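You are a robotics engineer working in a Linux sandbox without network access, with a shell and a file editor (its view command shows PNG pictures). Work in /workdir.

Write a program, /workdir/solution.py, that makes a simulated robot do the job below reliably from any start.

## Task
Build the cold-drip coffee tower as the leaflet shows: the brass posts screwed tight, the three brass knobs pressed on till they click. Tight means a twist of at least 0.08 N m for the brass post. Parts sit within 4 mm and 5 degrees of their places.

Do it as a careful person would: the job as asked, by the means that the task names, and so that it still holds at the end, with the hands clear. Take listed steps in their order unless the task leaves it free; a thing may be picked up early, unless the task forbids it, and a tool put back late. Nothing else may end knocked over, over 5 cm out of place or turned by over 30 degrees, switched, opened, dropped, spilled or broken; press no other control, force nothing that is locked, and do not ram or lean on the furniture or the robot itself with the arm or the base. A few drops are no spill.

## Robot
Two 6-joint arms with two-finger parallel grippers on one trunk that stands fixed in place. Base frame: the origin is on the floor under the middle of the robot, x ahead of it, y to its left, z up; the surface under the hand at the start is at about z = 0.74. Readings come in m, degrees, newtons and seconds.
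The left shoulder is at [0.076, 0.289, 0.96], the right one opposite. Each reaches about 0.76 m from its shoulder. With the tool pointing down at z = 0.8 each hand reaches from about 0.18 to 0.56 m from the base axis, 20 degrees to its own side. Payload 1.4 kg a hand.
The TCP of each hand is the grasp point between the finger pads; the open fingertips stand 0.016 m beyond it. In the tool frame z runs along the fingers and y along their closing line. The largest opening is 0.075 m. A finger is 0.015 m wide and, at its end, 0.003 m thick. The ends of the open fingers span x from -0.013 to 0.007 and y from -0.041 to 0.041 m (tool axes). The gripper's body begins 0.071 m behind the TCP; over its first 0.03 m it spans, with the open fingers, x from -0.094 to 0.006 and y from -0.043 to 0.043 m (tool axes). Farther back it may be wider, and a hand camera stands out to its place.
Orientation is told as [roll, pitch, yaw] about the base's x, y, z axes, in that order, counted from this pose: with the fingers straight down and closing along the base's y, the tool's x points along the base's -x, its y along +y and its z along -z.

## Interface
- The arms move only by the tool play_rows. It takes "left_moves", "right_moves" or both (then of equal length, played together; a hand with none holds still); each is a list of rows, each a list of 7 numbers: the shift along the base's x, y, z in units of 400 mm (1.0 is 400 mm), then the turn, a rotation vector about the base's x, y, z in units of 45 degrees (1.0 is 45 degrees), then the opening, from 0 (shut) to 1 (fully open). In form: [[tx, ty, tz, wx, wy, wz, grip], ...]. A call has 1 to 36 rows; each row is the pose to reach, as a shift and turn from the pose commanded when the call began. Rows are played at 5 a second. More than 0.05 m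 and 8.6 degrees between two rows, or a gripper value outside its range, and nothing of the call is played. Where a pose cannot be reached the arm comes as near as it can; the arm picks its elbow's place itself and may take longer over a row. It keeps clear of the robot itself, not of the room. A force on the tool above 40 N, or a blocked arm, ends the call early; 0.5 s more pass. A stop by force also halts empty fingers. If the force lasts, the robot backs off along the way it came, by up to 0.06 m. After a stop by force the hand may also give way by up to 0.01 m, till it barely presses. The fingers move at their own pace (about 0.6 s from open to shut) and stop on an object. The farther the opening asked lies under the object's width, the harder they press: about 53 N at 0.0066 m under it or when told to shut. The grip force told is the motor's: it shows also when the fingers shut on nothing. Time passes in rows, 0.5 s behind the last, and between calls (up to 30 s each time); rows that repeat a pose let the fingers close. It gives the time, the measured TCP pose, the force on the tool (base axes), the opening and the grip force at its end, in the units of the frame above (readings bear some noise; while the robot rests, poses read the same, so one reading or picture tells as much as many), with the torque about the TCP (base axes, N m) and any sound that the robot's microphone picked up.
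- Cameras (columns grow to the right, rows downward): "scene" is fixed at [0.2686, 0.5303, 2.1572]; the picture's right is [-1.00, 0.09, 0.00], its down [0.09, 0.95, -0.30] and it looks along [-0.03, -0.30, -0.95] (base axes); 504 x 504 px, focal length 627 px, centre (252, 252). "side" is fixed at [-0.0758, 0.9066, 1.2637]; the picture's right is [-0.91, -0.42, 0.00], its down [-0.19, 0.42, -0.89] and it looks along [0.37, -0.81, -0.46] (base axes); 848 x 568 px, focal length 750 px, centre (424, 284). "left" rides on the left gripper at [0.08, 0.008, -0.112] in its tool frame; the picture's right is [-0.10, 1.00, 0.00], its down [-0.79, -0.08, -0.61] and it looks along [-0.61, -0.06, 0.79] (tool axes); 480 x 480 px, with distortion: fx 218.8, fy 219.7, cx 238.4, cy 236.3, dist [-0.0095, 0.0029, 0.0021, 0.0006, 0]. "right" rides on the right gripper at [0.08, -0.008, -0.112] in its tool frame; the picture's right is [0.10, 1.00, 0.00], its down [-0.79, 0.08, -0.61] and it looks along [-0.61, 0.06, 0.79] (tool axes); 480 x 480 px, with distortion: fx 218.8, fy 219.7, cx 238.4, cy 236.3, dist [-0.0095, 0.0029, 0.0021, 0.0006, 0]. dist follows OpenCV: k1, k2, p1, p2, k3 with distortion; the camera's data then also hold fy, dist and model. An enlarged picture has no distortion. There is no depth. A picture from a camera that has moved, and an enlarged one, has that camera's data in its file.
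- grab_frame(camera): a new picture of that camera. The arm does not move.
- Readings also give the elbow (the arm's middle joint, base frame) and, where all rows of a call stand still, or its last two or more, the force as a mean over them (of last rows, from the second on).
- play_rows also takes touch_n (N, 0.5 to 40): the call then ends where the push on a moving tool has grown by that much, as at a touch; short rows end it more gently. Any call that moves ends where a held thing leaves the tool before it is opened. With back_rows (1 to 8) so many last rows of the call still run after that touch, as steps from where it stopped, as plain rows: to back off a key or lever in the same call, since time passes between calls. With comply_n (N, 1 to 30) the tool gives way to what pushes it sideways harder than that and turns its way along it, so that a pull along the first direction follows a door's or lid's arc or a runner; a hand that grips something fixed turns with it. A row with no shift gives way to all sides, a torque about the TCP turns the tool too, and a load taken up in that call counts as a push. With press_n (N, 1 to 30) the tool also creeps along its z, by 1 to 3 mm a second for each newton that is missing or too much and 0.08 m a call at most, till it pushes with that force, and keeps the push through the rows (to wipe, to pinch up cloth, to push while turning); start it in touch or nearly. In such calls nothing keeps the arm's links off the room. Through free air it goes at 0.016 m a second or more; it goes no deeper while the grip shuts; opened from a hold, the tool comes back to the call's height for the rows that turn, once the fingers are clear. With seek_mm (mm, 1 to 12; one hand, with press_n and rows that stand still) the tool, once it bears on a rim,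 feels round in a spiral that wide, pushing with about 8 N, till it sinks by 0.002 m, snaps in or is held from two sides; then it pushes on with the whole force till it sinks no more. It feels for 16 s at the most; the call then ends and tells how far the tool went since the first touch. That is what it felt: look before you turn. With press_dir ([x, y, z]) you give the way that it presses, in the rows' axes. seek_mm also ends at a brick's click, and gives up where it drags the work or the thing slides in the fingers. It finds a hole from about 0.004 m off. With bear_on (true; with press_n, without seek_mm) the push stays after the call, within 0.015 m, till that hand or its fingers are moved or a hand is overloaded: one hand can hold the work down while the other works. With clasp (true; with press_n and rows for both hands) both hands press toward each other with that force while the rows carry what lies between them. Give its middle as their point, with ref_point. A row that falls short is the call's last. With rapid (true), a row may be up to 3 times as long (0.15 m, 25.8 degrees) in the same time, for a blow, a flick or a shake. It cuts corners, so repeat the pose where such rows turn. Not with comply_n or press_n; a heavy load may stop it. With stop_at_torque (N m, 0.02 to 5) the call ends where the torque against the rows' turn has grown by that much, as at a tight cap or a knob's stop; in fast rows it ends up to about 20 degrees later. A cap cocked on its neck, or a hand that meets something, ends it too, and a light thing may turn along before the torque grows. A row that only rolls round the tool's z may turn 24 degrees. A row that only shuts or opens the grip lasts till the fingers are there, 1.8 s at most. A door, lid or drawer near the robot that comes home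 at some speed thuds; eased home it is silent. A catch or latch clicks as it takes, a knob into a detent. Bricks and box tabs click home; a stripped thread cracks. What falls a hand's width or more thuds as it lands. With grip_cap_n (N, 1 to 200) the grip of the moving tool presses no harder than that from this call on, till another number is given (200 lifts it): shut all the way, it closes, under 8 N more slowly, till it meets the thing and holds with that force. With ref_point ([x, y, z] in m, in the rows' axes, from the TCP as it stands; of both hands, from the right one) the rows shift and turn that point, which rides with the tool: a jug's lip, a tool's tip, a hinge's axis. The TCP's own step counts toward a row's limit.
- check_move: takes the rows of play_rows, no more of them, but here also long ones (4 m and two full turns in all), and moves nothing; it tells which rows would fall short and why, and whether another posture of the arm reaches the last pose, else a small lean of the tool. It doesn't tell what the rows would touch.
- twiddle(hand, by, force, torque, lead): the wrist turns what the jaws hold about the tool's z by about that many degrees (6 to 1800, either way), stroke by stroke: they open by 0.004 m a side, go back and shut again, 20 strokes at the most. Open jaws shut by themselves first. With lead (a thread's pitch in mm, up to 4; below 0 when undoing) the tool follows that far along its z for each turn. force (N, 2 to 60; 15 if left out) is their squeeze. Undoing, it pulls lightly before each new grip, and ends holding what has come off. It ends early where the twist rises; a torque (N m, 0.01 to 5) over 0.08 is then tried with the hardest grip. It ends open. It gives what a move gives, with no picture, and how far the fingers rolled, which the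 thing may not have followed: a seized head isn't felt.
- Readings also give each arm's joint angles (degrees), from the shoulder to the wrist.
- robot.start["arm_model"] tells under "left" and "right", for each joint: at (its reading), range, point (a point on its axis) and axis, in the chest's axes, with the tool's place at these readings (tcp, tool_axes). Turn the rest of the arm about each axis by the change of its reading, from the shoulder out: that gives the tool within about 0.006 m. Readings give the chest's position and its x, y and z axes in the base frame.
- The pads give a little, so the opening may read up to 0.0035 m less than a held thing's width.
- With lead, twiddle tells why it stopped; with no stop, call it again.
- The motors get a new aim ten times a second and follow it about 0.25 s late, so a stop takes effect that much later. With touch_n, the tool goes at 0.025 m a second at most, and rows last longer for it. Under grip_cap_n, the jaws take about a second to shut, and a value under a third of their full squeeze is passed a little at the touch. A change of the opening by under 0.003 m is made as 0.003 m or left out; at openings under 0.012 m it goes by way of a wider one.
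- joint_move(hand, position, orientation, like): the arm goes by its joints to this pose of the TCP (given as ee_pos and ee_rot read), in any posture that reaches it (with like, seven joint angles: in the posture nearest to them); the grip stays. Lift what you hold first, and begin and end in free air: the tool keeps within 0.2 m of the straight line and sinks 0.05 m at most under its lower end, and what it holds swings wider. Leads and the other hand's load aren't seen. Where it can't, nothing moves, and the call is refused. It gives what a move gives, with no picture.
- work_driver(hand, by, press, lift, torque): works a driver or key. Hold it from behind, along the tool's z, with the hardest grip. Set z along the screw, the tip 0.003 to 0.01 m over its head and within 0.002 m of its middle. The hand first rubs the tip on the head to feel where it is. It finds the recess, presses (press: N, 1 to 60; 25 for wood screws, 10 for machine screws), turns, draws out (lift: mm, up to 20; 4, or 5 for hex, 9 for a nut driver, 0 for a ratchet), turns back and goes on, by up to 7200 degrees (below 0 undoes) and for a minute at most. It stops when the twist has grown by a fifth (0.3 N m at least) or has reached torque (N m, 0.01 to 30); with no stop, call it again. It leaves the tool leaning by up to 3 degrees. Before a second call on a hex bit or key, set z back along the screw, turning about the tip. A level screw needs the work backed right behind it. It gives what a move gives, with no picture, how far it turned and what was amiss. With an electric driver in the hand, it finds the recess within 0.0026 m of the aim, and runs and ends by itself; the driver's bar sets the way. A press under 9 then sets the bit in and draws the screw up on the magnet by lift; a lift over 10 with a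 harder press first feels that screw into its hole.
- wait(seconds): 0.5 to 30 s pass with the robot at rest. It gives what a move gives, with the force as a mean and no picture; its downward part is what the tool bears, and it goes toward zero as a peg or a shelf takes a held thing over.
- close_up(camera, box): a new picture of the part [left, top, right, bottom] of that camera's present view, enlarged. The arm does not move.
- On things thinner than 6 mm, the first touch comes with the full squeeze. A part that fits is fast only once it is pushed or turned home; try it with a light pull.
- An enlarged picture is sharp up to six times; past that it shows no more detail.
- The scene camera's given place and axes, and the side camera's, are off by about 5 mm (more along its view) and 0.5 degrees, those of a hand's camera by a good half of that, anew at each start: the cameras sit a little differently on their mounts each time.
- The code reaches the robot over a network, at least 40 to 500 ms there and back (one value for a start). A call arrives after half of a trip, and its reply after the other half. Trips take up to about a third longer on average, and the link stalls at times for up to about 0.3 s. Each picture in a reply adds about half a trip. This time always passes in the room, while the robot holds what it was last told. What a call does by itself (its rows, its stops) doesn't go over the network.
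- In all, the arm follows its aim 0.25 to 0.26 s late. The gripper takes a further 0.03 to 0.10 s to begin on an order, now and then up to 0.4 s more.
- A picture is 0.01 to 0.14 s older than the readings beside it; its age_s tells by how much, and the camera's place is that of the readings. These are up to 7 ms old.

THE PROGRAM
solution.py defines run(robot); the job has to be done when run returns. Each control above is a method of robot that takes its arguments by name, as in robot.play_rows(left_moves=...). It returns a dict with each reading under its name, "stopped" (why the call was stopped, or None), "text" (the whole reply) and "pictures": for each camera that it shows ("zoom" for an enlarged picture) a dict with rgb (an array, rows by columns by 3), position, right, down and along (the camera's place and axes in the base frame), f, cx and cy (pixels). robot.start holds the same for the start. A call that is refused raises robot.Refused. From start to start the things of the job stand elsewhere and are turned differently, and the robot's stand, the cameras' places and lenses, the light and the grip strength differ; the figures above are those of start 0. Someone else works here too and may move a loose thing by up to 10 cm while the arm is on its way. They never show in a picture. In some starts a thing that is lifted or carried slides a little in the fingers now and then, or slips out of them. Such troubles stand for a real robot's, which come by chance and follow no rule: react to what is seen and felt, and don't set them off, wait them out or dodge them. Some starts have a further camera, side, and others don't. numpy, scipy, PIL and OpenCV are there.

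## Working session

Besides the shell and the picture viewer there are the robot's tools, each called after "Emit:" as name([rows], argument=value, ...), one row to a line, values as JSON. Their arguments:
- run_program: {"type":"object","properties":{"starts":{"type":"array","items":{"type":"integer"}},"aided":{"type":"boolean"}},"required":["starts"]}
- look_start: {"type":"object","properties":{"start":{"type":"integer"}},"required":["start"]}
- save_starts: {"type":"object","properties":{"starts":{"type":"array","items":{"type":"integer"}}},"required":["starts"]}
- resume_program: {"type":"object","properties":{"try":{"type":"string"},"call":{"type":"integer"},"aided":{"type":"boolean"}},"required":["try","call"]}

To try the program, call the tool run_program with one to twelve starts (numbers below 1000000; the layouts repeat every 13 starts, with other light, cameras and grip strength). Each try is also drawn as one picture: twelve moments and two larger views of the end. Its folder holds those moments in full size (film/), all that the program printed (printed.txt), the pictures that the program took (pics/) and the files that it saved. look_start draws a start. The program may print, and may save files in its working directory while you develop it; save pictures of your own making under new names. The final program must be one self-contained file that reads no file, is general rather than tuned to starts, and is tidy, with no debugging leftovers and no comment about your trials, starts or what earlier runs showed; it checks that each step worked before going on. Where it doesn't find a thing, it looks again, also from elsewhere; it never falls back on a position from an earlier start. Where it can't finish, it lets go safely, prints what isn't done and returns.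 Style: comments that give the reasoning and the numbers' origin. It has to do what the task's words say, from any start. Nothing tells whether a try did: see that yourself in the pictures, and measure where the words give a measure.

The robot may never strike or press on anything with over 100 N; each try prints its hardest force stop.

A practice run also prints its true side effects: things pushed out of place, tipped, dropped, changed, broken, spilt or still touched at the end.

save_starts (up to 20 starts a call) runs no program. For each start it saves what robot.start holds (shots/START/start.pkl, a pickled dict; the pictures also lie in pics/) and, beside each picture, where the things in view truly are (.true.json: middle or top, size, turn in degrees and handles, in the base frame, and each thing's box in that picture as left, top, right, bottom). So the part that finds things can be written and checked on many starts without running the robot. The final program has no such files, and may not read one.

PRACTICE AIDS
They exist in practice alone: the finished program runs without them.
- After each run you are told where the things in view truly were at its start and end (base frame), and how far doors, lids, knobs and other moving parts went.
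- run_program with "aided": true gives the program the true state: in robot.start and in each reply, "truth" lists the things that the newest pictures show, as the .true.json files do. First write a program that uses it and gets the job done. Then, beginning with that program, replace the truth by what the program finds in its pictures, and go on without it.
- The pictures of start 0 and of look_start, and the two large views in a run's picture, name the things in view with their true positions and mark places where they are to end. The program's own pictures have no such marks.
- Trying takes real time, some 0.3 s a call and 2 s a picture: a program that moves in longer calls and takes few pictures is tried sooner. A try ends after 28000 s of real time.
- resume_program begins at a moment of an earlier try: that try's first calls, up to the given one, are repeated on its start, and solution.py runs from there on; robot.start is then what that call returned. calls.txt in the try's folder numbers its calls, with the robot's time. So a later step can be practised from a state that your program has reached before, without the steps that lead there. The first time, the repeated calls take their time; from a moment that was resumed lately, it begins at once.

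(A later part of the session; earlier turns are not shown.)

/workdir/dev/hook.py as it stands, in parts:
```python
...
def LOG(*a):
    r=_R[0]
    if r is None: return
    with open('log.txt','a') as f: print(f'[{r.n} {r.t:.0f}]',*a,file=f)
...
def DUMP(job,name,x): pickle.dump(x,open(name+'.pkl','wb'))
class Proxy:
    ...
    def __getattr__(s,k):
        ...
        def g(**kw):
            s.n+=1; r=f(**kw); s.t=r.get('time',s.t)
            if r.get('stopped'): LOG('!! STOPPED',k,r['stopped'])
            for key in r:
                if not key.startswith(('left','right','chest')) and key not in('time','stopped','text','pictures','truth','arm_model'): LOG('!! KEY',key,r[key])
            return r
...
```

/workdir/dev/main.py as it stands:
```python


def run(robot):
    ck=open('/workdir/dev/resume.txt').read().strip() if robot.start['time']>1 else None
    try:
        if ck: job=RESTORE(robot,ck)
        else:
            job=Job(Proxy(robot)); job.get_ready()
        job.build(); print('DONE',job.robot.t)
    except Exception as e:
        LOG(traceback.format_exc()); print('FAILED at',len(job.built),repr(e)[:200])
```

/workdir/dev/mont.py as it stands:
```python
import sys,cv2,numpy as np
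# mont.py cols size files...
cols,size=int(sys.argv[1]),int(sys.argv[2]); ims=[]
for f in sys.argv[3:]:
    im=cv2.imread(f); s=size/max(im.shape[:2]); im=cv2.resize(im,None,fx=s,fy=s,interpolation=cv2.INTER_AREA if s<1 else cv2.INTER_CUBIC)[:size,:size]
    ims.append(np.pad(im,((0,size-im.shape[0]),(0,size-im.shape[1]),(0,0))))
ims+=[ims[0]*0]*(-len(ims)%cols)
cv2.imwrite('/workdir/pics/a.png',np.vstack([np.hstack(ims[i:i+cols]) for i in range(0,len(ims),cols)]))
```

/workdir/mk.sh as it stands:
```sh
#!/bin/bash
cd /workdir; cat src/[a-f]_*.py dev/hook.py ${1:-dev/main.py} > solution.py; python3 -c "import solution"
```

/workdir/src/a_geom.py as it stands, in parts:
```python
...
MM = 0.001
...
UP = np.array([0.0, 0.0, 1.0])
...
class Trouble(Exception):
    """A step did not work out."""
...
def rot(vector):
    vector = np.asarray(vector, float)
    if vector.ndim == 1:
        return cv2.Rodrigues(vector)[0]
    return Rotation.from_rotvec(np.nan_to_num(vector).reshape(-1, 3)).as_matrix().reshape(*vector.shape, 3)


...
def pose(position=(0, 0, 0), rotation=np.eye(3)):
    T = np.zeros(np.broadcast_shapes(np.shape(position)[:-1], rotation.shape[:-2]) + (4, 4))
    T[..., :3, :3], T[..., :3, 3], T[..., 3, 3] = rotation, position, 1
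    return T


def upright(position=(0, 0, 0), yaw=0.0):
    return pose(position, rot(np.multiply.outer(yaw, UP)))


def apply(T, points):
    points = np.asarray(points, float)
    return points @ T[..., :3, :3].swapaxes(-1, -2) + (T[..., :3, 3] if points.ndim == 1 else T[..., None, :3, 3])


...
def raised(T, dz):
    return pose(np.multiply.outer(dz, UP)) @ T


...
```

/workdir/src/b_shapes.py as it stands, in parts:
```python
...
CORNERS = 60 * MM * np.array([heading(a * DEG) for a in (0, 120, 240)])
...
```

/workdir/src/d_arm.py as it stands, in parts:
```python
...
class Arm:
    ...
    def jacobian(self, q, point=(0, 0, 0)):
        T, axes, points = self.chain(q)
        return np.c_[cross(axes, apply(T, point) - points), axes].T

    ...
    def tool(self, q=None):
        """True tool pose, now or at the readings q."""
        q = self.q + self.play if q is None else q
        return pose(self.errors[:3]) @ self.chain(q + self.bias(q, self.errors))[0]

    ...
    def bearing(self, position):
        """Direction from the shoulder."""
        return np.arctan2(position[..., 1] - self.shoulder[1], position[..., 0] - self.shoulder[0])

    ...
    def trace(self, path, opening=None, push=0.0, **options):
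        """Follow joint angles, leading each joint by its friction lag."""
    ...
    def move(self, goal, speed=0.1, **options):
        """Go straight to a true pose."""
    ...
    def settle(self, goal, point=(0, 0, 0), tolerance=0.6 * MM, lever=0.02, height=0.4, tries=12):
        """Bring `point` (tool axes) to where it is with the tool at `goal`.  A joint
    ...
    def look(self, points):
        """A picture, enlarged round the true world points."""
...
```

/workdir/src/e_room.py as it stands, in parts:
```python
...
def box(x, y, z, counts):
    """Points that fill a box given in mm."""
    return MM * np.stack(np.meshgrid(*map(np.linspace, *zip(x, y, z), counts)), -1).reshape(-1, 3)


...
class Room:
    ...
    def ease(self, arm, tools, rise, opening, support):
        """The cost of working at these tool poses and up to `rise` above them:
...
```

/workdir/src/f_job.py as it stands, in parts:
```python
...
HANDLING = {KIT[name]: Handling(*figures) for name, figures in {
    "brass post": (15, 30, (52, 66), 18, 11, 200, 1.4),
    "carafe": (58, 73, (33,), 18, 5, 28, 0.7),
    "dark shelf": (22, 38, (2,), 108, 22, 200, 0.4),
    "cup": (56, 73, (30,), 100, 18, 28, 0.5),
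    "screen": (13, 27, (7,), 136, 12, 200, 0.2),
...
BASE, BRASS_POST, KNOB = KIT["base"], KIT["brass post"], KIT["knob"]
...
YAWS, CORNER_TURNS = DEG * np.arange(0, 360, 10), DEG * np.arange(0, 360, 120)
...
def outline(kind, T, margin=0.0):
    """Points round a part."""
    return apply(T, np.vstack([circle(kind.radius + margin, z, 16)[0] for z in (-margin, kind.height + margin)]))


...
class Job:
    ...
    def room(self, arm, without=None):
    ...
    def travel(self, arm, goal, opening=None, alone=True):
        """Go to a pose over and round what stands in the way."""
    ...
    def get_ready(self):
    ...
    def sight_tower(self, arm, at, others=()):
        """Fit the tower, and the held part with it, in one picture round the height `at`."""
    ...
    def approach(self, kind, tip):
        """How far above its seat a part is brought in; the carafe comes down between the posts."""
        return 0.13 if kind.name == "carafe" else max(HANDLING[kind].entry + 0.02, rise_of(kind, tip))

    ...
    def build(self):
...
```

```bash
cd /workdir; cut -c1-200 runs/014_start4/log.txt | head -150
```

```text
[3 3] !! KEY 2.65 times; it has an f, cx and cy of its own 
[4 3] !! KEY 2.77 times; it has an f, cx and cy of its own 
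[5 3] !! KEY 2.75 times; it has an f, cx and cy of its own 
[6 3] !! KEY 2.53 times; it has an f, cx and cy of its own 
[7 3] !! KEY 3.07 times; it has an f, cx and cy of its own 
[8 3] !! KEY 3.15 times; it has an f, cx and cy of its own 
[9 3] !! KEY 3.05 times; it has an f, cx and cy of its own 
[10 3] !! KEY 2.86 times; it has an f, cx and cy of its own 
[10 3] found black post [400.62 213.9  754.  ] [(0.78, False)]
[10 3] found black post [380.57 165.37 754.  ] [(0.78, False)]
[10 3] found black post [360.74 116.87 754.  ] [(0.77, False)]
[10 3] found base [427.18 -50.52 740.  ] [(0.76, False)]
[10 3] found pale shelf [628.21 330.66 740.  ] [(0.73, False)]
[10 3] found brass post [452.59 192.45 754.  ] [(0.7, False)]
[10 3] found lid [ 441.58 -289.76  740.  ] [(0.69, False)]
[10 3] found dark shelf [605.75 132.84 740.  ] [(0.68, False)]
[10 3] found knob [ 476.15 -380.54  740.  ] [(0.68, False)]
[10 3] found knob [ 469.69 -435.28  740.  ] [(0.68, False)]
[10 3] found screen [ 629.57 -164.16  740.  ] [(0.66, False)]
[10 3] found brass post [432.86 144.06 754.  ] [(0.63, False)]
[10 3] found carafe [ 596.57 -438.25  740.  ] [(0.62, False)]
[10 3] found brass post [412.78  95.49 754.  ] [(0.61, False)]
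[10 3] found tank [ 560.66 -288.    740.  ] [(0.55, False)]
[10 3] found cup [ 502.11 -189.04  740.  ] [(0.54, False)]
[10 3] found knob [602.48 -19.49 740.  ] [(0.4, False)]
[10 3] travel left [407.17 -32.5  887.12] gap 30.0 slack 29.976127099226446
[12 18] !! KEY 2.37 times; it has an f, cx and cy of its own 
[13 18] !! KEY 1.65 times; it has an f, cx and cy of its own 
[13 18] travel left [427.56 -28.53 878.45] gap 30.0 slack 20.916072340668435
[15 22] !! KEY 1.55 times; it has an f, cx and cy of its own 
[15 22] travel left [401.29 -57.22 879.74] gap 30.0 slack 11.986005470632003
[17 29] !! KEY 1.56 times; it has an f, cx and cy of its own 
[17 29] travel left [349.59 -27.73 879.59] gap 30.0 slack 54.741301177676135
[19 34] !! KEY 1.82 times; it has an f, cx and cy of its own 
[19 34] travel left [390.01  37.37 893.25] gap 30.0 slack 53.0942999276655
[21 39] !! KEY 2.90 times; it has an f, cx and cy of its own 
[21 39] travel left [408.55 -36.89 899.76] gap 30.0 slack 3.961399449834963
[23 44] !! KEY 2.51 times; it has an f, cx and cy of its own 
[23 44] travel left [436.31 -12.59 876.97] gap 30.0 slack 12.044512662574009
[25 49] !! KEY 2.34 times; it has an f, cx and cy of its own 
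[25 49] travel left [392.31 -67.79 877.02] gap 30.0 slack 10.314310475551423
[27 56] !! KEY 2.36 times; it has an f, cx and cy of its own 
[27 56] travel left [309.04  60.58 887.97] gap 30.0 slack 35.11957279969087
[29 62] !! KEY 3.40 times; it has an f, cx and cy of its own 
[29 62] calibrated left [0.65 1.42 1.55 1.99 1.46 1.43 1.91] [-10.62   2.92  -2.25] [-0.65 -0.68 -0.93 -4.74 -1.24 -0.4 ] [ 3.27  1.06  4.34 -0.13 -0.15 -0.09] [-0.13 -0.07]
[29 62] travel left [ 94.73 496.96 990.  ] gap 30.0 slack 4.657486786440692
[30 70] travel right [403.59 -65.03 887.32] gap 30.0 slack 40.287130046240655
[32 76] !! KEY 2.41 times; it has an f, cx and cy of its own 
[33 76] !! KEY 1.63 times; it has an f, cx and cy of its own 
[33 76] travel right [428.01 -51.37 879.26] gap 30.0 slack 25.59877068298443
[35 81] !! KEY 1.49 times; it has an f, cx and cy of its own 
[35 81] travel right [428.35 -49.74 879.25] gap 30.0 slack 25.92954459774522
[37 87] !! KEY 1.45 times; it has an f, cx and cy of its own 
[37 87] travel right [ 389.93 -116.99  878.48] gap 30.0 slack 52.13441033084982
[39 92] !! KEY 2.64 times; it has an f, cx and cy of its own 
[39 92] travel right [337.64 -67.68 892.06] gap 30.0 slack 52.105402392330355
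[41 97] !! KEY 2.90 times; it has an f, cx and cy of its own 
[41 97] travel right [438.77 -44.03 878.63] gap 30.0 slack 14.993920831823315
[43 102] !! KEY 2.20 times; it has an f, cx and cy of its own 
[43 102] travel right [396.53 -33.42 874.79] gap 30.0 slack 35.424555254004574
[45 108] !! KEY 2.34 times; it has an f, cx and cy of its own 
[45 108] travel right [433.69 -85.16 874.79] gap 30.0 slack 36.637487309638175
[47 116] !! KEY 2.35 times; it has an f, cx and cy of its own 
[47 116] travel right [ 298.37 -141.93  887.51] gap 30.0 slack 19.957698168336872
[49 121] !! KEY 3.40 times; it has an f, cx and cy of its own 
[49 121] calibrated right [1.25 1.8  2.71 1.33 1.16 1.66 2.02 0.84 1.42] [25.75  3.86 -1.82] [ 0.49 -1.18  0.7   1.96  2.75  3.72] [ 1.69  1.06 -0.38 -0.12  0.14  0.04] [-0.26 -0.18]
[49 121] travel right [  94.73 -496.96  990.  ] gap 30.0 slack 11.56800055275656
[51 128] !! KEY 2.65 times; it has an f, cx and cy of its own 
[52 128] !! KEY 2.77 times; it has an f, cx and cy of its own 
[53 128] !! KEY 2.75 times; it has an f, cx and cy of its own 
[54 128] !! KEY 2.53 times; it has an f, cx and cy of its own 
[55 128] !! KEY 3.07 times; it has an f, cx and cy of its own 
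[56 128] !! KEY 3.15 times; it has an f, cx and cy of its own 
[57 128] !! KEY 3.05 times; it has an f, cx and cy of its own 
[58 128] !! KEY 2.86 times; it has an f, cx and cy of its own 
[58 128] travel left [ 313.77  418.33 1090.  ] gap 30.0 slack 10.976273201010255
[60 133] !! KEY 0.99 times; it has an f, cx and cy of its own 
[61 133] !! KEY 0.99 times; it has an f, cx and cy of its own 
[62 133] !! KEY 1.72 times; it has an f, cx and cy of its own 
[63 133] !! KEY 2.31 times; it has an f, cx and cy of its own 
[64 133] !! KEY 3.44 times; it has an f, cx and cy of its own 
[65 133] !! KEY 3.90 times; it has an f, cx and cy of its own 
[66 133] !! KEY 5.06 times; it has an f, cx and cy of its own 
[67 133] !! KEY 5.31 times; it has an f, cx and cy of its own 
[67 133] travel left [ 289.36  139.4  1090.  ] gap 30.0 slack 11.043303194187246
[69 138] !! KEY 1.89 times; it has an f, cx and cy of its own 
[70 138] !! KEY 0.99 times; it has an f, cx and cy of its own 
[71 138] !! KEY 0.99 times; it has an f, cx and cy of its own 
[72 138] !! KEY 3.16 times; it has an f, cx and cy of its own 
[73 138] !! KEY 2.07 times; it has an f, cx and cy of its own 
[74 138] !! KEY 1.04 times; it has an f, cx and cy of its own 
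[75 138] !! KEY 4.22 times; it has an f, cx and cy of its own 
[76 138] !! KEY 3.37 times; it has an f, cx and cy of its own 
[77 138] !! KEY 2.23 times; it has an f, cx and cy of its own 
[78 138] !! KEY 5.14 times; it has an f, cx and cy of its own 
[79 138] !! KEY 4.37 times; it has an f, cx and cy of its own 
[80 138] !! KEY 3.51 times; it has an f, cx and cy of its own 
[80 138] travel left [ 94.73 496.96 990.  ] gap 30.0 slack 4.657486786440692
[81 147] travel right [ 313.77 -418.33 1090.  ] gap 30.0 slack 16.47355852476855
[83 150] !! KEY 0.99 times; it has an f, cx and cy of its own 
[84 150] !! KEY 0.99 times; it has an f, cx and cy of its own 
[85 150] !! KEY 2.35 times; it has an f, cx and cy of its own 
[86 150] !! KEY 1.76 times; it has an f, cx and cy of its own 
[87 150] !! KEY 3.90 times; it has an f, cx and cy of its own 
[88 150] !! KEY 3.47 times; it has an f, cx and cy of its own 
[89 150] !! KEY 5.27 times; it has an f, cx and cy of its own 
[90 150] !! KEY 5.13 times; it has an f, cx and cy of its own 
[90 150] travel right [ 289.36 -139.4  1090.  ] gap 30.0 slack 16.393671148439704
[92 156] !! KEY 0.99 times; it has an f, cx and cy of its own 
[93 156] !! KEY 0.99 times; it has an f, cx and cy of its own 
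[94 156] !! KEY 1.84 times; it has an f, cx and cy of its own 
[95 156] !! KEY 1.08 times; it has an f, cx and cy of its own 
[96 156] !! KEY 2.06 times; it has an f, cx and cy of its own 
[97 156] !! KEY 3.16 times; it has an f, cx and cy of its own 
[98 156] !! KEY 2.27 times; it has an f, cx and cy of its own 
[99 156] !! KEY 3.39 times; it has an f, cx and cy of its own 
[100 156] !! KEY 4.22 times; it has an f, cx and cy of its own 
[101 156] !! KEY 3.59 times; it has an f, cx and cy of its own 
[102 156] !! KEY 4.48 times; it has an f, cx and cy of its own 
[103 156] !! KEY 5.19 times; it has an f, cx and cy of its own 
[103 156] travel right [  94.73 -496.96  990.  ] gap 30.0 slack 11.56800055275656
[104 165] found black post [380.57 165.37 754.  ] [(0.78, False)]
[104 165] found black post [400.63 213.9  754.  ] [(0.77, False)]
[104 165] found black post [360.74 116.87 754.  ] [(0.77, False)]
[104 165] found dark shelf [607.06 133.41 740.  ] [(0.76, True)]
[104 165] found brass post [412.81  99.38 754.  ] [(0.74, True)]
[104 165] found brass post [452.31 196.15 754.  ] [(0.74, True)]
[104 165] found pale shelf [628.24 330.68 740.  ] [(0.73, False)]
[104 165] found screen [ 629.71 -162.99  740.  ] [(0.71, True)]
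[104 165] found brass post [432.93 147.72 754.  ] [(0.7, True)]
[104 165] found lid [ 441.57 -289.77  740.  ] [(0.69, False)]
[104 165] found knob [ 476.13 -380.54  740.  ] [(0.68, False)]
[104 165] found knob [ 469.68 -435.28  740.  ] [(0.67, False)]
[104 165] found knob [601.27 -19.7  740.  ] [(0.63, True)]
[104 165] found carafe [ 596.58 -438.28  740.  ] [(0.62, False)]
[104 165] found tank [ 560.63 -287.99  740.  ] [(0.55, False)]
[104 165] found cup [ 502.12 -189.05  740.  ] [(0.54, False)]
[104 165] ==== checkpoint 01
[104 165] PICK brass post right cost 0.18 tilt 23 tip 66 [412.81  99.38 754.  ]
[104 165] travel right [410.36  95.13 898.8 ] gap 30.0 slack 35.08934248557541
[107 193] !! KEY 3.31 times; it has an f, cx and cy of its own 
[107 193] locate brass post 0.64 162 [ 1.3  -4.15  0.06  0.14  0.21 -0.  ]
[110 197]   settle 0.44657327086745413
[111 198]   gripped F [-2.2 -2.2  0.6] M [ 0.04 -0.03  0.01] w 14.1 g 54
[112 200]   lifted F [ 2.1  4.  -0.9] M [ 0.03 -0.03 -0.01] w 13.9 g 54
[112 200] travel right [479.27 -72.92 902.6 ] gap 30.0 slack 46.82383169434793
[115 205] !! KEY 1.20 times; it has an f, cx and cy of its own 
[115 205]   held brass post 0.75 126 [-0.08  1.15  0.52 -0.35 -0.01  0.  ]
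[115 205]   tower 0.83 281 [-0.73  0.33 -0.92  0.09 -0.05 -0.15]
[123 213]   try 0 settle 0.3 before [ 0.89  0.58 13.6 ] dip [ 2.47  1.48 11.28] end [ 2.47  1.48 11.28]
```

```bash
cd /workdir; sed -i "s/key not in('time','stopped','text','pictures','truth','arm_model')/key not in('time','stopped','text','pictures','truth','arm_model') and 'times; it has' not in key/" dev/hook.py; cat > dev/lg.sh <<'E'
#!/bin/bash
# lg.sh run [from-pattern]
grep -v "times; it has\|\] found\|\] travel" /workdir/runs/$1/log.txt | cut -c1-${W:-190}
E
chmod +x dev/lg.sh; dev/lg.sh 014_start4 | tail -n +3 | head -70
```

```text
[104 165] ==== checkpoint 01
[104 165] PICK brass post right cost 0.18 tilt 23 tip 66 [412.81  99.38 754.  ]
[107 193] locate brass post 0.64 162 [ 1.3  -4.15  0.06  0.14  0.21 -0.  ]
[110 197]   settle 0.44657327086745413
[111 198]   gripped F [-2.2 -2.2  0.6] M [ 0.04 -0.03  0.01] w 14.1 g 54
[112 200]   lifted F [ 2.1  4.  -0.9] M [ 0.03 -0.03 -0.01] w 13.9 g 54
[115 205]   held brass post 0.75 126 [-0.08  1.15  0.52 -0.35 -0.01  0.  ]
[115 205]   tower 0.83 281 [-0.73  0.33 -0.92  0.09 -0.05 -0.15]
[123 213]   try 0 settle 0.3 before [ 0.89  0.58 13.6 ] dip [ 2.47  1.48 11.28] end [ 2.47  1.48 11.28]
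[123 213]     F [-0.6 -0.3  0.3] M [-0.02  0.06 -0.02] w 13.9 g 54
[125 214]   held brass post 0.78 127 [ 0.2   0.07 -0.1  -0.05 -0.1   0.  ]
[125 214]   tower 0.84 263 [ 0.25 -0.46  0.25  0.02 -0.08  0.02]
[136 225]   try 1 settle 0.4 before [ 0.86  0.59 14.29] dip [-0.69 -0.29  9.24] end [-0.69 -0.29  9.24]
[136 225]     F [-5.7 -3.4 -0.3] M [-0.02 -0.04  0.  ] w 13.9 g 54
[138 226]   held brass post 0.78 127 [ 0.16 -0.09  0.01 -0.08 -0.09  0.  ]
[138 226]   tower 0.84 262 [-0.17 -0.1   0.24  0.02 -0.05  0.1 ]
[140 228]   try 2 settle 0.2 before [ 2.12  1.26 13.1 ] dip [1.34 0.83 8.57] end [1.34 0.83 8.57]
[140 228]     F [-1.7 -0.6  0.2] M [-0.01  0.07  0.05] w 13.9 g 54
[142 229]   held brass post 0.77 127 [ 0.04  0.05 -0.13 -0.08 -0.01 -0.  ]
[142 229]   tower 0.84 266 [ 0.31  0.61  0.    0.05 -0.1  -0.05]
[152 239]   try 3 settle 0.8 before [-0.71 -0.64 14.74] dip [-1.7  -1.2   9.56] end [-1.7  -1.2   9.56]
[152 239]     F [-1.5 -1.4  0. ] M [0.   0.   0.02] w 13.9 g 54
[154 240]   held brass post 0.77 127 [-0.   -0.03 -0.05 -0.05  0.02  0.  ]
[154 240]   tower 0.84 266 [-0.44 -0.27  0.16  0.   -0.02 -0.04]
[167 252]   try 4 settle 1.3 before [ 1.23  2.23 14.68] dip [-0.27  1.4   8.96] end [-0.27  1.4   8.96]
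[167 252]     F [-3.4 -1.5 -0.3] M [-0.02  0.03  0.02] w 13.9 g 54
[169 253]   held brass post 0.77 127 [-0.02  0.01  0.04 -0.01 -0.01  0.  ]
[169 253]   tower 0.83 266 [ 0.6   0.09  0.23  0.02 -0.07 -0.05]
[177 260]   try 5 settle 0.4 before [ 1.45 -0.62 12.6 ] dip [ 0.69 -1.13  9.05] end [ 0.69 -1.13  9.05]
[177 260]     F [-3.4 -2.6 -0.3] M [-0.04  0.02  0.02] w 13.9 g 54
[179 261]   held brass post 0.77 127 [-0.   -0.03 -0.04 -0.04  0.03 -0.  ]
[179 261]   tower 0.84 263 [ 0.04 -0.11  0.2   0.01 -0.05  0.09]
[181 264]   try 6 settle 0.6 before [ 3.75  2.12 14.34] dip [3.01 1.7  9.13] end [3.01 1.7  9.13]
[181 264]     F [-4.7 -3.1 -0.2] M [ 0.02 -0.04 -0.01] w 13.9 g 54
[183 265]   held brass post 0.77 127 [ 0.01 -0.07 -0.04 -0.05  0.01 -0.  ]
[183 265]   tower 0.84 265 [-0.19  0.06  0.08  0.05 -0.03  0.01]
[188 270]   try 7 settle 0.8 before [-1.85 -1.47 14.32] dip [-3.24 -2.12  9.2 ] end [-3.24 -2.12  9.2 ]
[188 270]     F [-3.9 -2.4 -0.3] M [ 0.04 -0.01 -0.03] w 13.9 g 54
[190 270]   held brass post 0.74 127 [ 0.04  0.02  0.08 -0.02 -0.03 -0.  ]
[190 270]   tower 0.84 272 [ 0.18  0.07  0.04  0.04 -0.05 -0.06]
[197 277]   try 8 settle 0.8 before [ 2.04  2.67 14.53] dip [0.8  1.98 8.69] end [0.8  1.98 8.69]
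[197 277]     F [-3.1 -2.  -0.6] M [ 0.03 -0.01  0.04] w 13.9 g 54
[199 278]   held brass post 0.77 127 [-0.03  0.01 -0.06  0.01  0.04 -0.  ]
[199 278]   tower 0.84 265 [ 0.25  0.14  0.35  0.02 -0.06  0.15]
[206 285]   try 9 settle 0.4 before [ 0.28 -1.42 14.45] dip [-0.41 -1.82  8.84] end [-0.41 -1.82  8.84]
[206 285]     F [-2.4 -0.7  0. ] M [0.01 0.02 0.01] w 13.9 g 54
[208 286]   held brass post 0.78 127 [-0.11 -0.08  0.1  -0.    0.01 -0.  ]
[208 286]   tower 0.84 263 [-0.01 -0.13  0.36  0.01 -0.06 -0.03]
[221 298]   try 10 settle 1.8 before [ 4.25  0.94 14.54] dip [3.86 0.73 8.79] end [3.86 0.73 8.79]
[221 298]     F [-6.3 -3.7 -0.7] M [ 0.03 -0.03 -0.02] w 13.9 g 54
[223 299]   held brass post 0.75 127 [-0.01 -0.15  0.04 -0.04 -0.01  0.  ]
[223 299]   tower 0.84 266 [-0.12  0.23  0.04  0.07 -0.06 -0.  ]
[227 303]   try 11 settle 0.6 before [-0.71  1.25 14.65] dip [ 0.61  2.5  11.33] end [ 0.61  2.5  11.33]
[227 303]     F [-5.7 -3.8 -0.6] M [-0.01 -0.08  0.03] w 13.9 g 54
[228 304] Traceback (most recent call last):
  File "solution.py", line 1566, in run
    job.build(); print('DONE',job.robot.t)
    ~~~~~~~~~^^
  File "solution.py", line 1489, in build
    self.fit_part(kind, max(places, key=lambda at: apply(self.base, at)[0]))
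    ~~~~~~~~~~~~~^^^^^^^^^^^^^^^^^^^^^^^^^^^^^^^^^^^^^^^^^^^^^^^^^^^^^^^^^^^
  File "solution.py", line 1470, in fit_part
    goal = self.insert(arm, tip, at)
  File "solution.py", line 1387, in insert
    raise Trouble(f"the {kind.name} does not go in")
<run_path>.Trouble: the brass post does not go in
```

```bash
cd /workdir; dev/lg.sh 014_start6 | head -130
```

```text
[29 65] calibrated left [0.85 0.76 0.83 1.98 1.07 1.25 1.26 0.92 1.9 ] [-6.18 -2.23 -0.8 ] [-0.57 -0.92  0.17 -1.25  0.53 -1.89] [ 2.57 -1.2  -1.11 -0.17 -0.14  0.01] [-0.21  0.02]
[47 118] calibrated right [0.85 1.1  1.66 1.66 1.31 1.76 1.71 1.1 ] [4.34 3.   0.3 ] [ 0.31 -0.9   0.46 -0.13  1.58  2.04] [ 2.25 -0.6   2.26 -0.08  0.07 -0.04] [-0.25  0.08]
[103 168] ==== checkpoint 01
[103 168] PICK brass post right cost 0.20 tilt 23 tip 66 [328.76 138.61 754.  ]
[106 196] locate brass post 0.68 162 [-0.79  2.32  1.02  0.09  0.19  0.  ]
[109 201]   settle 0.7792923506893198
[110 202]   gripped F [-2.4 -3.5  0.3] M [ 0.09 -0.01  0.03] w 13.9 g 54
[111 204]   lifted F [-0.8 -1.5 -2.9] M [ 0.08 -0.04  0.01] w 13.9 g 54
[114 210]   held brass post 0.8 125 [-0.43  0.78  0.65 -0.26  0.43 -0.  ]
[114 210]   tower 0.83 280 [-0.62  0.69 -0.91  0.1  -0.   -0.29]
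[118 214]   try 0 settle 0.7 before [ 1.53  0.74 13.34] dip [0.44 0.15 9.66] end [0.44 0.15 9.66]
[118 214]     F [-5.  -3.5 -1.7] M [-0.02  0.02  0.  ] w 13.9 g 54
[120 216]   held brass post 0.8 125 [ 0.02  0.08 -0.05 -0.11  0.    0.  ]
[120 216]   tower 0.84 269 [-0.09 -0.16 -0.1   0.08  0.01  0.  ]
[125 221]   try 1 settle 0.2 before [ 1.    0.58 14.04] dip [-1.04 -0.21  9.3 ] end [-1.04 -0.21  9.3 ]
[125 221]     F [-1.8 -1.3  1. ] M [-0.04  0.05  0.01] w 13.9 g 54
[127 222]   held brass post 0.8 125 [ 0.11  0.27 -0.07  0.01 -0.07 -0.  ]
[127 222]   tower 0.84 264 [ 0.28  0.04 -0.15  0.03 -0.    0.08]
[131 226]   try 2 settle 0.7 before [ 2.7   1.41 12.68] dip [1.93 1.13 8.07] end [2.48 1.43 2.88]
[131 226]     F [4.9 2.6 2.8] M [-0.07  0.32 -0.03] w 13.9 g 54
[134 230]   tower 0.82 252 [-0.36 -0.27 -0.4   0.03 -0.04 -0.28]
[134 230] INSPECT brass post 0.74 163 [ 0.57 -1.31  1.99  0.5   0.4   0.  ]
[134 230] TIGHTEN right 7.499999999999999 220.00000000000003
[136 238]   tower 0.75 269 [ 0.87  0.   -0.24  0.15 -0.14  0.45]
[138 241]   tower 0.75 194 [ 0.37  0.15 -0.05  0.11 -0.12 -0.09]
[142 252]   stroke 220 lag [-0.02 -0.73  1.   -0.25 -0.06  0.7 ] F [ 1.7  1.8 -0.2] M [-0.06 -0.19  0.08] w 14.2 g 30
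[145 256]   tower 0.75 193 [-1.   -0.15  0.67  0.1  -0.04  0.08]
[148 266]   stroke 440 lag [ 0.19 -0.61  0.85 -0.06 -0.09  0.66] F [8.7 3.8 0.7] M [-0.12  0.14  0.08] w 14.4 g 28
[151 271]   tower 0.76 195 [0.06 0.28 0.31 0.12 0.02 0.07]
[153 279]   stroke 660 lag [-0.01 -0.51  0.74 -0.1   0.14  0.49] F [ 3.5  2.8 -0.7] M [-0.1  -0.09  0.04] w 14.2 g 30
[156 284]   tower 0.76 195 [-0.   -0.37  0.5   0.1  -0.08 -0.12]
[158 293]   stroke 880 lag [ 0.21 -0.59  0.8  -0.12 -0.32  0.63] F [ 1.4 -0.4  0.6] M [-0.08 -0.12  0.08] w 13.9 g 30
[161 297]   tower 0.76 195 [ 0.3   0.45  0.44  0.13 -0.05  0.02]
[163 306]   stroke 1100 lag [ 0.23 -0.41  0.47  0.21 -0.04  0.75] F [5.5 0.5 0.6] M [0.03 0.03 0.07] w 13.9 g 29
[166 312]   tower 0.78 198 [-0.46 -0.26  0.33  0.12 -0.04 -0.05]
[169 321]   stroke 1320 lag [ 0.2  -0.59  0.92 -0.11 -0.27  0.78] F [3.6 0.9 0.1] M [-0.02 -0.05  0.07] w 14.2 g 30
[171 323]   proof lag [ 0.35 -0.37  0.55  0.41 -0.31  0.54] F [5.6 2.1 1.7] M [-0.01 -0.03  0.06] w 13.9 g 54
[174 328]   tower 0.75 195 [ 0.42  0.3   0.36  0.15 -0.08 -0.06]
[177 338]   stroke 1540 lag [ 0.19 -0.5   0.61  0.03 -0.58  1.02] F [5.7 2.1 0. ] M [-0.05  0.    0.16] w 13.9 g 29
[179 341]   proof lag [ 0.38  0.19  0.59  0.52 -0.41  1.96] F [5.5 1.2 2.5] M [-0.07  0.17  0.24] w 13.9 g 54
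[182 344]   tower 0.82 300 [-0.32  0.64  0.46  0.17  0.05 -0.09]
[182 344] INSPECT brass post 0.74 148 [-1.74  0.63 -2.5   0.46  0.1   0.  ]
[182 344] ==== checkpoint 02
[182 344] PICK brass post left cost 0.21 tilt 15 tip 66 [323.69 243.03 754.  ]
[185 358] locate brass post 0.68 162 [-2.61  2.24 -0.94  0.35 -0.08 -0.  ]
[189 363]   settle 0.4577331622249523
[190 364]   gripped F [-1.7  0.4 -0.5] M [-0.02 -0.01 -0.02] w 13.9 g 54
[191 366]   lifted F [-1.   0.4 -3.4] M [ 0.   -0.09 -0.04] w 13.9 g 54
[194 373]   held brass post 0.78 125 [ 0.   -0.68 -0.4  -0.07  0.18 -0.  ]
[194 373]   tower 0.74 240 [-0.12 -0.98 -0.74  0.06  0.01 -0.2 ]
[199 378]   try 0 settle 0.3 before [ 0.81 -0.9  13.43] dip [ 0.35 -0.45 11.29] end [ 0.35 -0.45 11.29]
[199 378]     F [-1.6  0.4  1.8] M [0.04 0.04 0.02] w 13.9 g 54
[201 380]   held brass post 0.8 125 [-0.06 -0.01 -0.07 -0.    0.1  -0.  ]
[201 380]   tower 0.74 212 [ 0.13 -0.75  0.03 -0.01  0.06  0.19]
[203 382]   try 1 settle 0.5 before [ 1.04 -0.97 14.46] dip [-0.79  0.91  8.95] end [-0.79  0.91  8.95]
[203 382]     F [-1.4  2.   0.8] M [ 0.    0.   -0.01] w 13.9 g 54
[205 383]   held brass post 0.8 125 [-0.01 -0.   -0.02  0.01  0.03 -0.  ]
[205 383]   tower 0.74 209 [-0.3   0.19  0.18 -0.02  0.08  0.02]
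[207 386]   try 2 settle 0.1 before [ 1.74 -1.9  13.4 ] dip [ 1.24 -1.28 10.41] end [ 1.24 -1.28 10.41]
[207 386]     F [-1.3  0.6  0.5] M [0.08 0.   0.01] w 13.9 g 54
[209 387]   held brass post 0.81 125 [-0.01  0.03  0.05  0.01 -0.01  0.  ]
[209 387]   tower 0.73 214 [ 0.29  0.07  0.3  -0.02  0.04 -0.09]
[213 391]   try 3 settle 0.7 before [ 0.23  0.1  15.02] dip [-1.26  1.51 10.06] end [-1.26  1.51 10.06]
[213 391]     F [-1.7  1.3 -0.9] M [0.04 0.02 0.03] w 13.9 g 54
[215 392]   held brass post 0.79 125 [-0.01 -0.01 -0.01 -0.    0.01 -0.  ]
[215 392]   tower 0.75 229 [-0.31 -0.19  0.41  0.02  0.12 -0.01]
[219 397]   try 4 settle 0.4 before [ 1.76  0.14 12.76] dip [ 1.07  0.93 10.14] end [ 1.07  0.93 10.14]
[219 397]     F [-1.2  0.4  1.2] M [ 0.03  0.07 -0.05] w 13.9 g 54
[221 398]   held brass post 0.8 125 [ 0.03 -0.    0.02  0.    0.    0.  ]
[221 398]   tower 0.75 219 [ 0.23  0.21  0.34  0.03  0.08 -0.03]
[224 401]   try 5 settle 0.6 before [ 0.19 -1.69 14.61] dip [-1.63  0.04  9.33] end [-1.63  0.04  9.33]
[224 401]     F [-4.2  4.1  0. ] M [0.02 0.01 0.01] w 13.9 g 54
[226 402]   held brass post 0.8 125 [-0.02  0.02  0.02  0.02 -0.    0.  ]
[226 402]   tower 0.74 209 [-0.19  0.08  0.17  0.01  0.08  0.07]
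[228 405]   try 6 settle 0.5 before [ 2.73 -3.29 12.95] dip [ 2.58 -2.98 10.39] end [ 2.58 -2.98 10.39]
[228 405]     F [-1.1  2.5  0.1] M [ 0.01  0.   -0.03] w 13.9 g 54
[230 406]   held brass post 0.8 125 [-0.02  0.01  0.06 -0.01 -0.02  0.  ]
[230 406]   tower 0.74 214 [ 0.26  0.01  0.35  0.01  0.06 -0.07]
[232 409]   try 7 settle 0.4 before [-0.93  1.36 14.26] dip [-2.66  3.   10.46] end [-2.66  3.   10.46]
[232 409]     F [-3.4  4.4  0.9] M [ 0.01 -0.02  0.02] w 13.9 g 54
[234 410]   held brass post 0.8 124 [ 0.02 -0.01  0.03  0.    0.    0.  ]
[234 410]   tower 0.75 216 [-0.23  0.04  0.31  0.02  0.08  0.03]
[240 416]   try 8 settle 0.8 before [ 3.   -1.31 14.99] dip [ 1.3   0.3  10.21] end [ 1.3   0.3  10.21]
[240 416]     F [-3.3  2.6 -1.1] M [ 0.01 -0.03  0.01] w 13.9 g 54
[242 417]   held brass post 0.8 124 [ 0.01  0.01 -0.03  0.02  0.05 -0.  ]
[242 417]   tower 0.74 218 [-0.38  0.06  0.39 -0.    0.08 -0.02]
[246 421]   try 9 settle 0.4 before [-0.94 -0.73 14.2 ] dip [-1.55  0.38 10.03] end [-1.55  0.38 10.03]
[246 421]     F [-1.1  1.3 -0.8] M [-0.07  0.   -0.02] w 13.9 g 54
[248 422]   held brass post 0.8 124 [-0.06  0.01  0.05 -0.   -0.03  0.  ]
[248 422]   tower 0.74 209 [ 0.33  0.21  0.12 -0.03  0.04 -0.05]
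[255 429]   try 10 settle 0.7 before [ 0.76 -2.71 15.08] dip [-0.62 -1.4  10.58] end [-0.62 -1.4  10.58]
[255 429]     F [-4.2  3.8 -0.4] M [-0.01 -0.04  0.02] w 13.9 g 54
[257 430]   held brass post 0.79 124 [ 0.01 -0.    0.04  0.    0.    0.  ]
[257 430]   tower 0.74 215 [ 0.02 -0.13  0.26  0.01  0.05  0.01]
[265 438]   try 11 settle 0.6 before [ 1.07  0.64 13.66] dip [-0.2   1.48  9.68] end [-0.2   1.48  9.68]
[265 438]     F [-0.3  1.   0.2] M [0.04 0.06 0.04] w 13.9 g 53
[266 439] Traceback (most recent call last):
  File "solution.py", line 1566, in run
    job.build(); print('DONE',job.robot.t)
    ~~~~~~~~~^^
  File "solution.py", line 1489, in build
    self.fit_part(kind, max(places, key=lambda at: apply(self.base, at)[0]))
    ~~~~~~~~~~~~~^^^^^^^^^^^^^^^^^^^^^^^^^^^^^^^^^^^^^^^^^^^^^^^^^^^^^^^^^^^
  File "solution.py", line 1470, in fit_part
    goal = self.insert(arm, tip, at)
  File "solution.py", line 1387, in insert
    raise Trouble(f"the {kind.name} does not go in")
<run_path>.Trouble: the brass post does not go in
```

```bash
cd /workdir; grep -l "seek" dev/*.py src_old/* 2>/dev/null; grep -h "seek" dev/*.py | head; ls dev runs; grep -il "seek" runs/*/calls.txt
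```

```text
dev:
an1.py
an10.py
an11.py
an12.py
an13.py
an14.py
an15.py
an16.py
an17.py
an18.py
an19.py
an2.py
an20.py
an3.py
an4.py
an5.py
an6.py
an7.py
an8.py
an9.py
ba.pkl
common.py
exp1.py
exp2.py
exp3.py
exp4.py
exp5.py
exp6.py
exp7.py
hook.py
kin0.py
lg.sh
lib.py
main.py
mont.py
plan_all.py
poses1.pkl
shapefit.py
vis0.py

runs:
002_start10
003_start4
004_start3
004_start4
004_start8
005_start15
005_start4
005_start6
007_start15
007_start6
008_start1
008_start11
009_start1
010_start15
010_start4
010_start6
011_start4
012_start26
012_start27
012_start28
012_start29
012_start30
012_start31
012_start32
013_start33
013_start34
013_start35
013_start36
013_start37
013_start38
014_start4
014_start6
```

```bash
cd /workdir; ls runs/014_start4/dbg | head -30; python3 dev/mont.py 3 500 runs/014_start4/dbg/{0107,0115,0138}.jpg runs/014_start6/dbg/{0127,0134b,0201}.jpg
```

```text
0107.jpg
0107.pkl
0115.jpg
0115.pkl
0125.jpg
0125.pkl
0138.jpg
0138.pkl
0142.jpg
0142.pkl
0154.jpg
0154.pkl
0169.jpg
0169.pkl
0179.jpg
0179.pkl
0183.jpg
0183.pkl
0190.jpg
0190.pkl
0199.jpg
0199.pkl
0208.jpg
0208.pkl
0223.jpg
0223.pkl
```

View /workdir/pics/a.png

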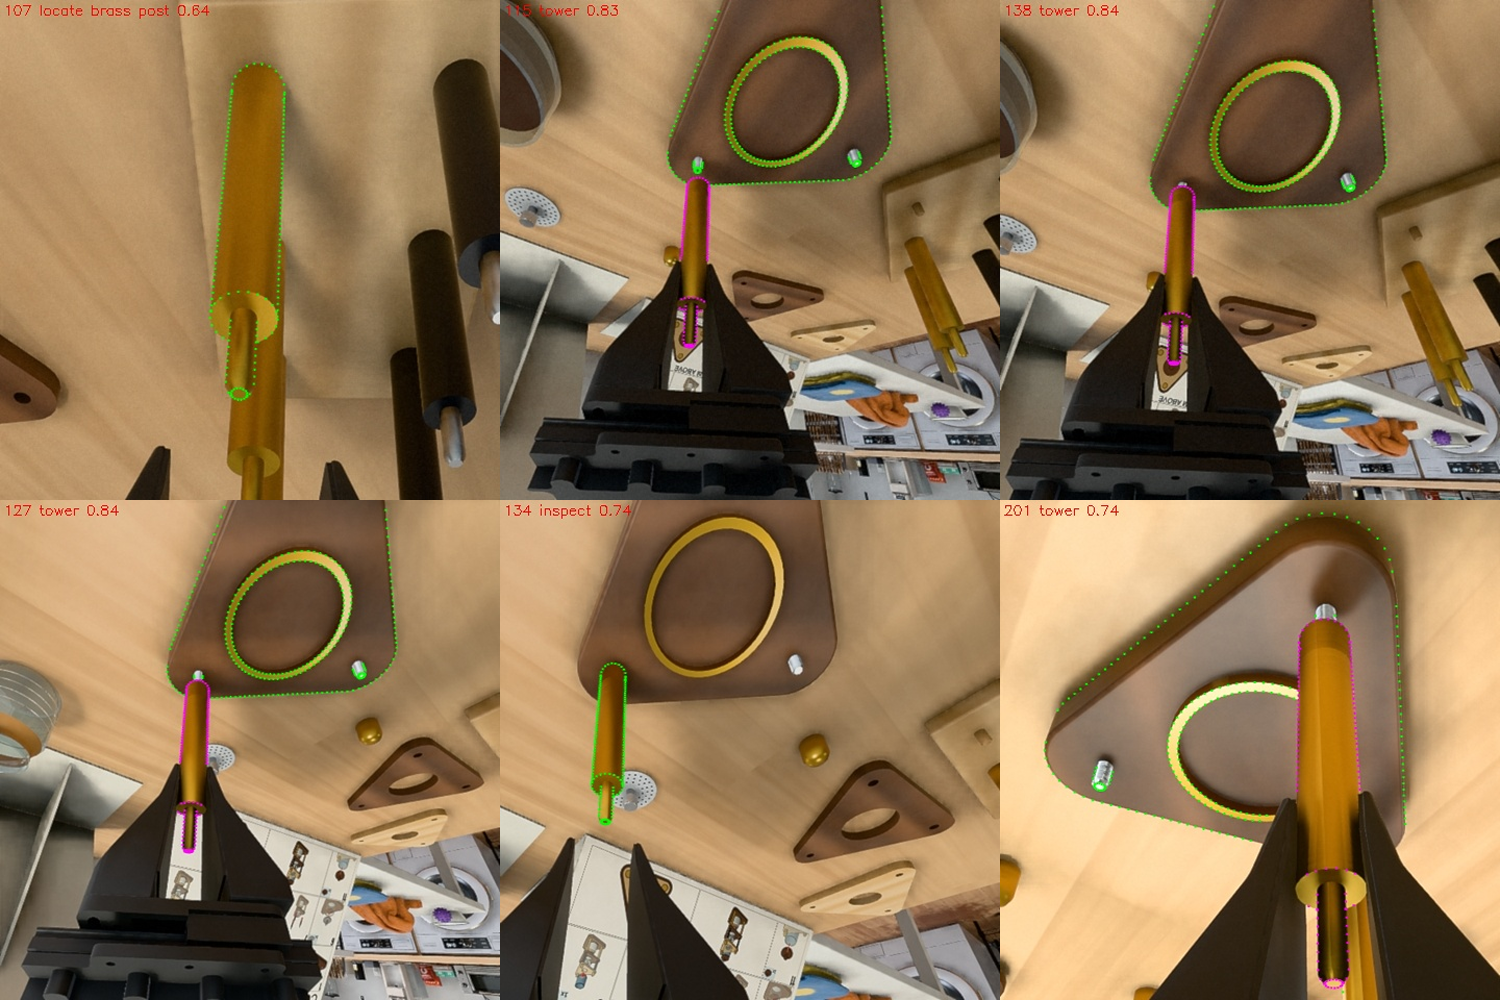

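```bash
cd /workdir; cat > dev/exp8.py <<'E'

class J(Job):
    def insert(self, arm, tip, at):
        part, H = self.held
        kind, handling = part.kind, HANDLING[part.kind]
        rng=np.random.default_rng(0); out=[]
        for at in CORNERS+handling.seat*UP:
            H=self.held[1]
            seats = self.base @ upright(at, YAWS)
            cost = self.room(arm, part).ease(arm, seats @ inv(H), self.approach(kind, tip), handling.release, seats[0, 2, 3] + handling.entry)
            if cost.min()==np.inf: continue
            seat = upright(at, YAWS[cost.argmin()])
            self.travel(arm, raised(self.base @ seat @ inv(H), self.approach(kind, tip)))
            arm.move(raised(self.base @ seat @ inv(H), handling.entry + 7 * MM), 0.06)
            H0=H
            _, tower = self.sight_tower(arm, at); _, tower = self.sight_tower(arm, at)
            H = self.held[1]; views=[]
            for pts in (outline(kind, arm.tool() @ H), apply(tower, at+box((-25,25),(-25,25),(-5,40),(2,2,2))), outline(BASE,tower)):
                v=arm.look(pts); views.append((v.rgb,v.focal,v.centre,v.pose))
            goal = tower @ seat @ inv(H)
            ahead = arm.bearing(goal[:3,3]); A=rot(-ahead*UP)
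            tries=[]
            for k in range(22):
                d=np.r_[rng.uniform(-3,3,2),0]*MM*(k>0)
                arc = arm.jacobian(arm.q, H[:3, 3])[:3, 1]
                e = arm.settle(pose(A.T@d+2.5 * MM * arc / arc[2]) @ raised(goal, handling.entry), H[:3, 3], tolerance=1.2*MM, lever=0.005,tries=4)
                def over(): return A@(apply(arm.tool(), H[:3, 3]) - apply(goal, H[:3, 3]))
                before = over(); land=before+A@arc/arc[2]*(handling.entry-1*MM-before[2])
                arm.trace([arm.q + np.eye(6)[1] * s * (handling.entry - 9 * MM - before[2]) / arc[2] for s in (0.3, 0.55, 0.8, 1)])
                mid = over()
                arm.move(pose(A.T@(mid*(1,1,0)))@raised(goal, -3 * MM), 0.04)
                end=over()
                LOG(f'  try {k} land', land * 1e3, 'dip', mid * 1e3, 'end', end * 1e3,np.array(arm.reply[arm.side+'_wrist_force']))
                tries.append((before,land,mid,end))
                arm.move(raised(arm.tool(), handling.entry + 5 * MM-end[2]), 0.04)
            out.append(dict(tries=np.array(tries),views=views,H=H,H0=H0,tower=tower,at=at,seat=seat,mount=arm.mount,A=A,width=arm.width,side=arm.side,goal=goal))
            DUMP(self,'cap',out)
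            self.sight_tower(arm, at)
        raise Trouble('end')

def run(robot):
    try:
        job=J(Proxy(robot)); job.get_ready(); job.build()
    except Exception as e:
        LOG(traceback.format_exc()); print(repr(e)[:100])
E
./mk.sh dev/exp8.py
```

```text
(no output)
```

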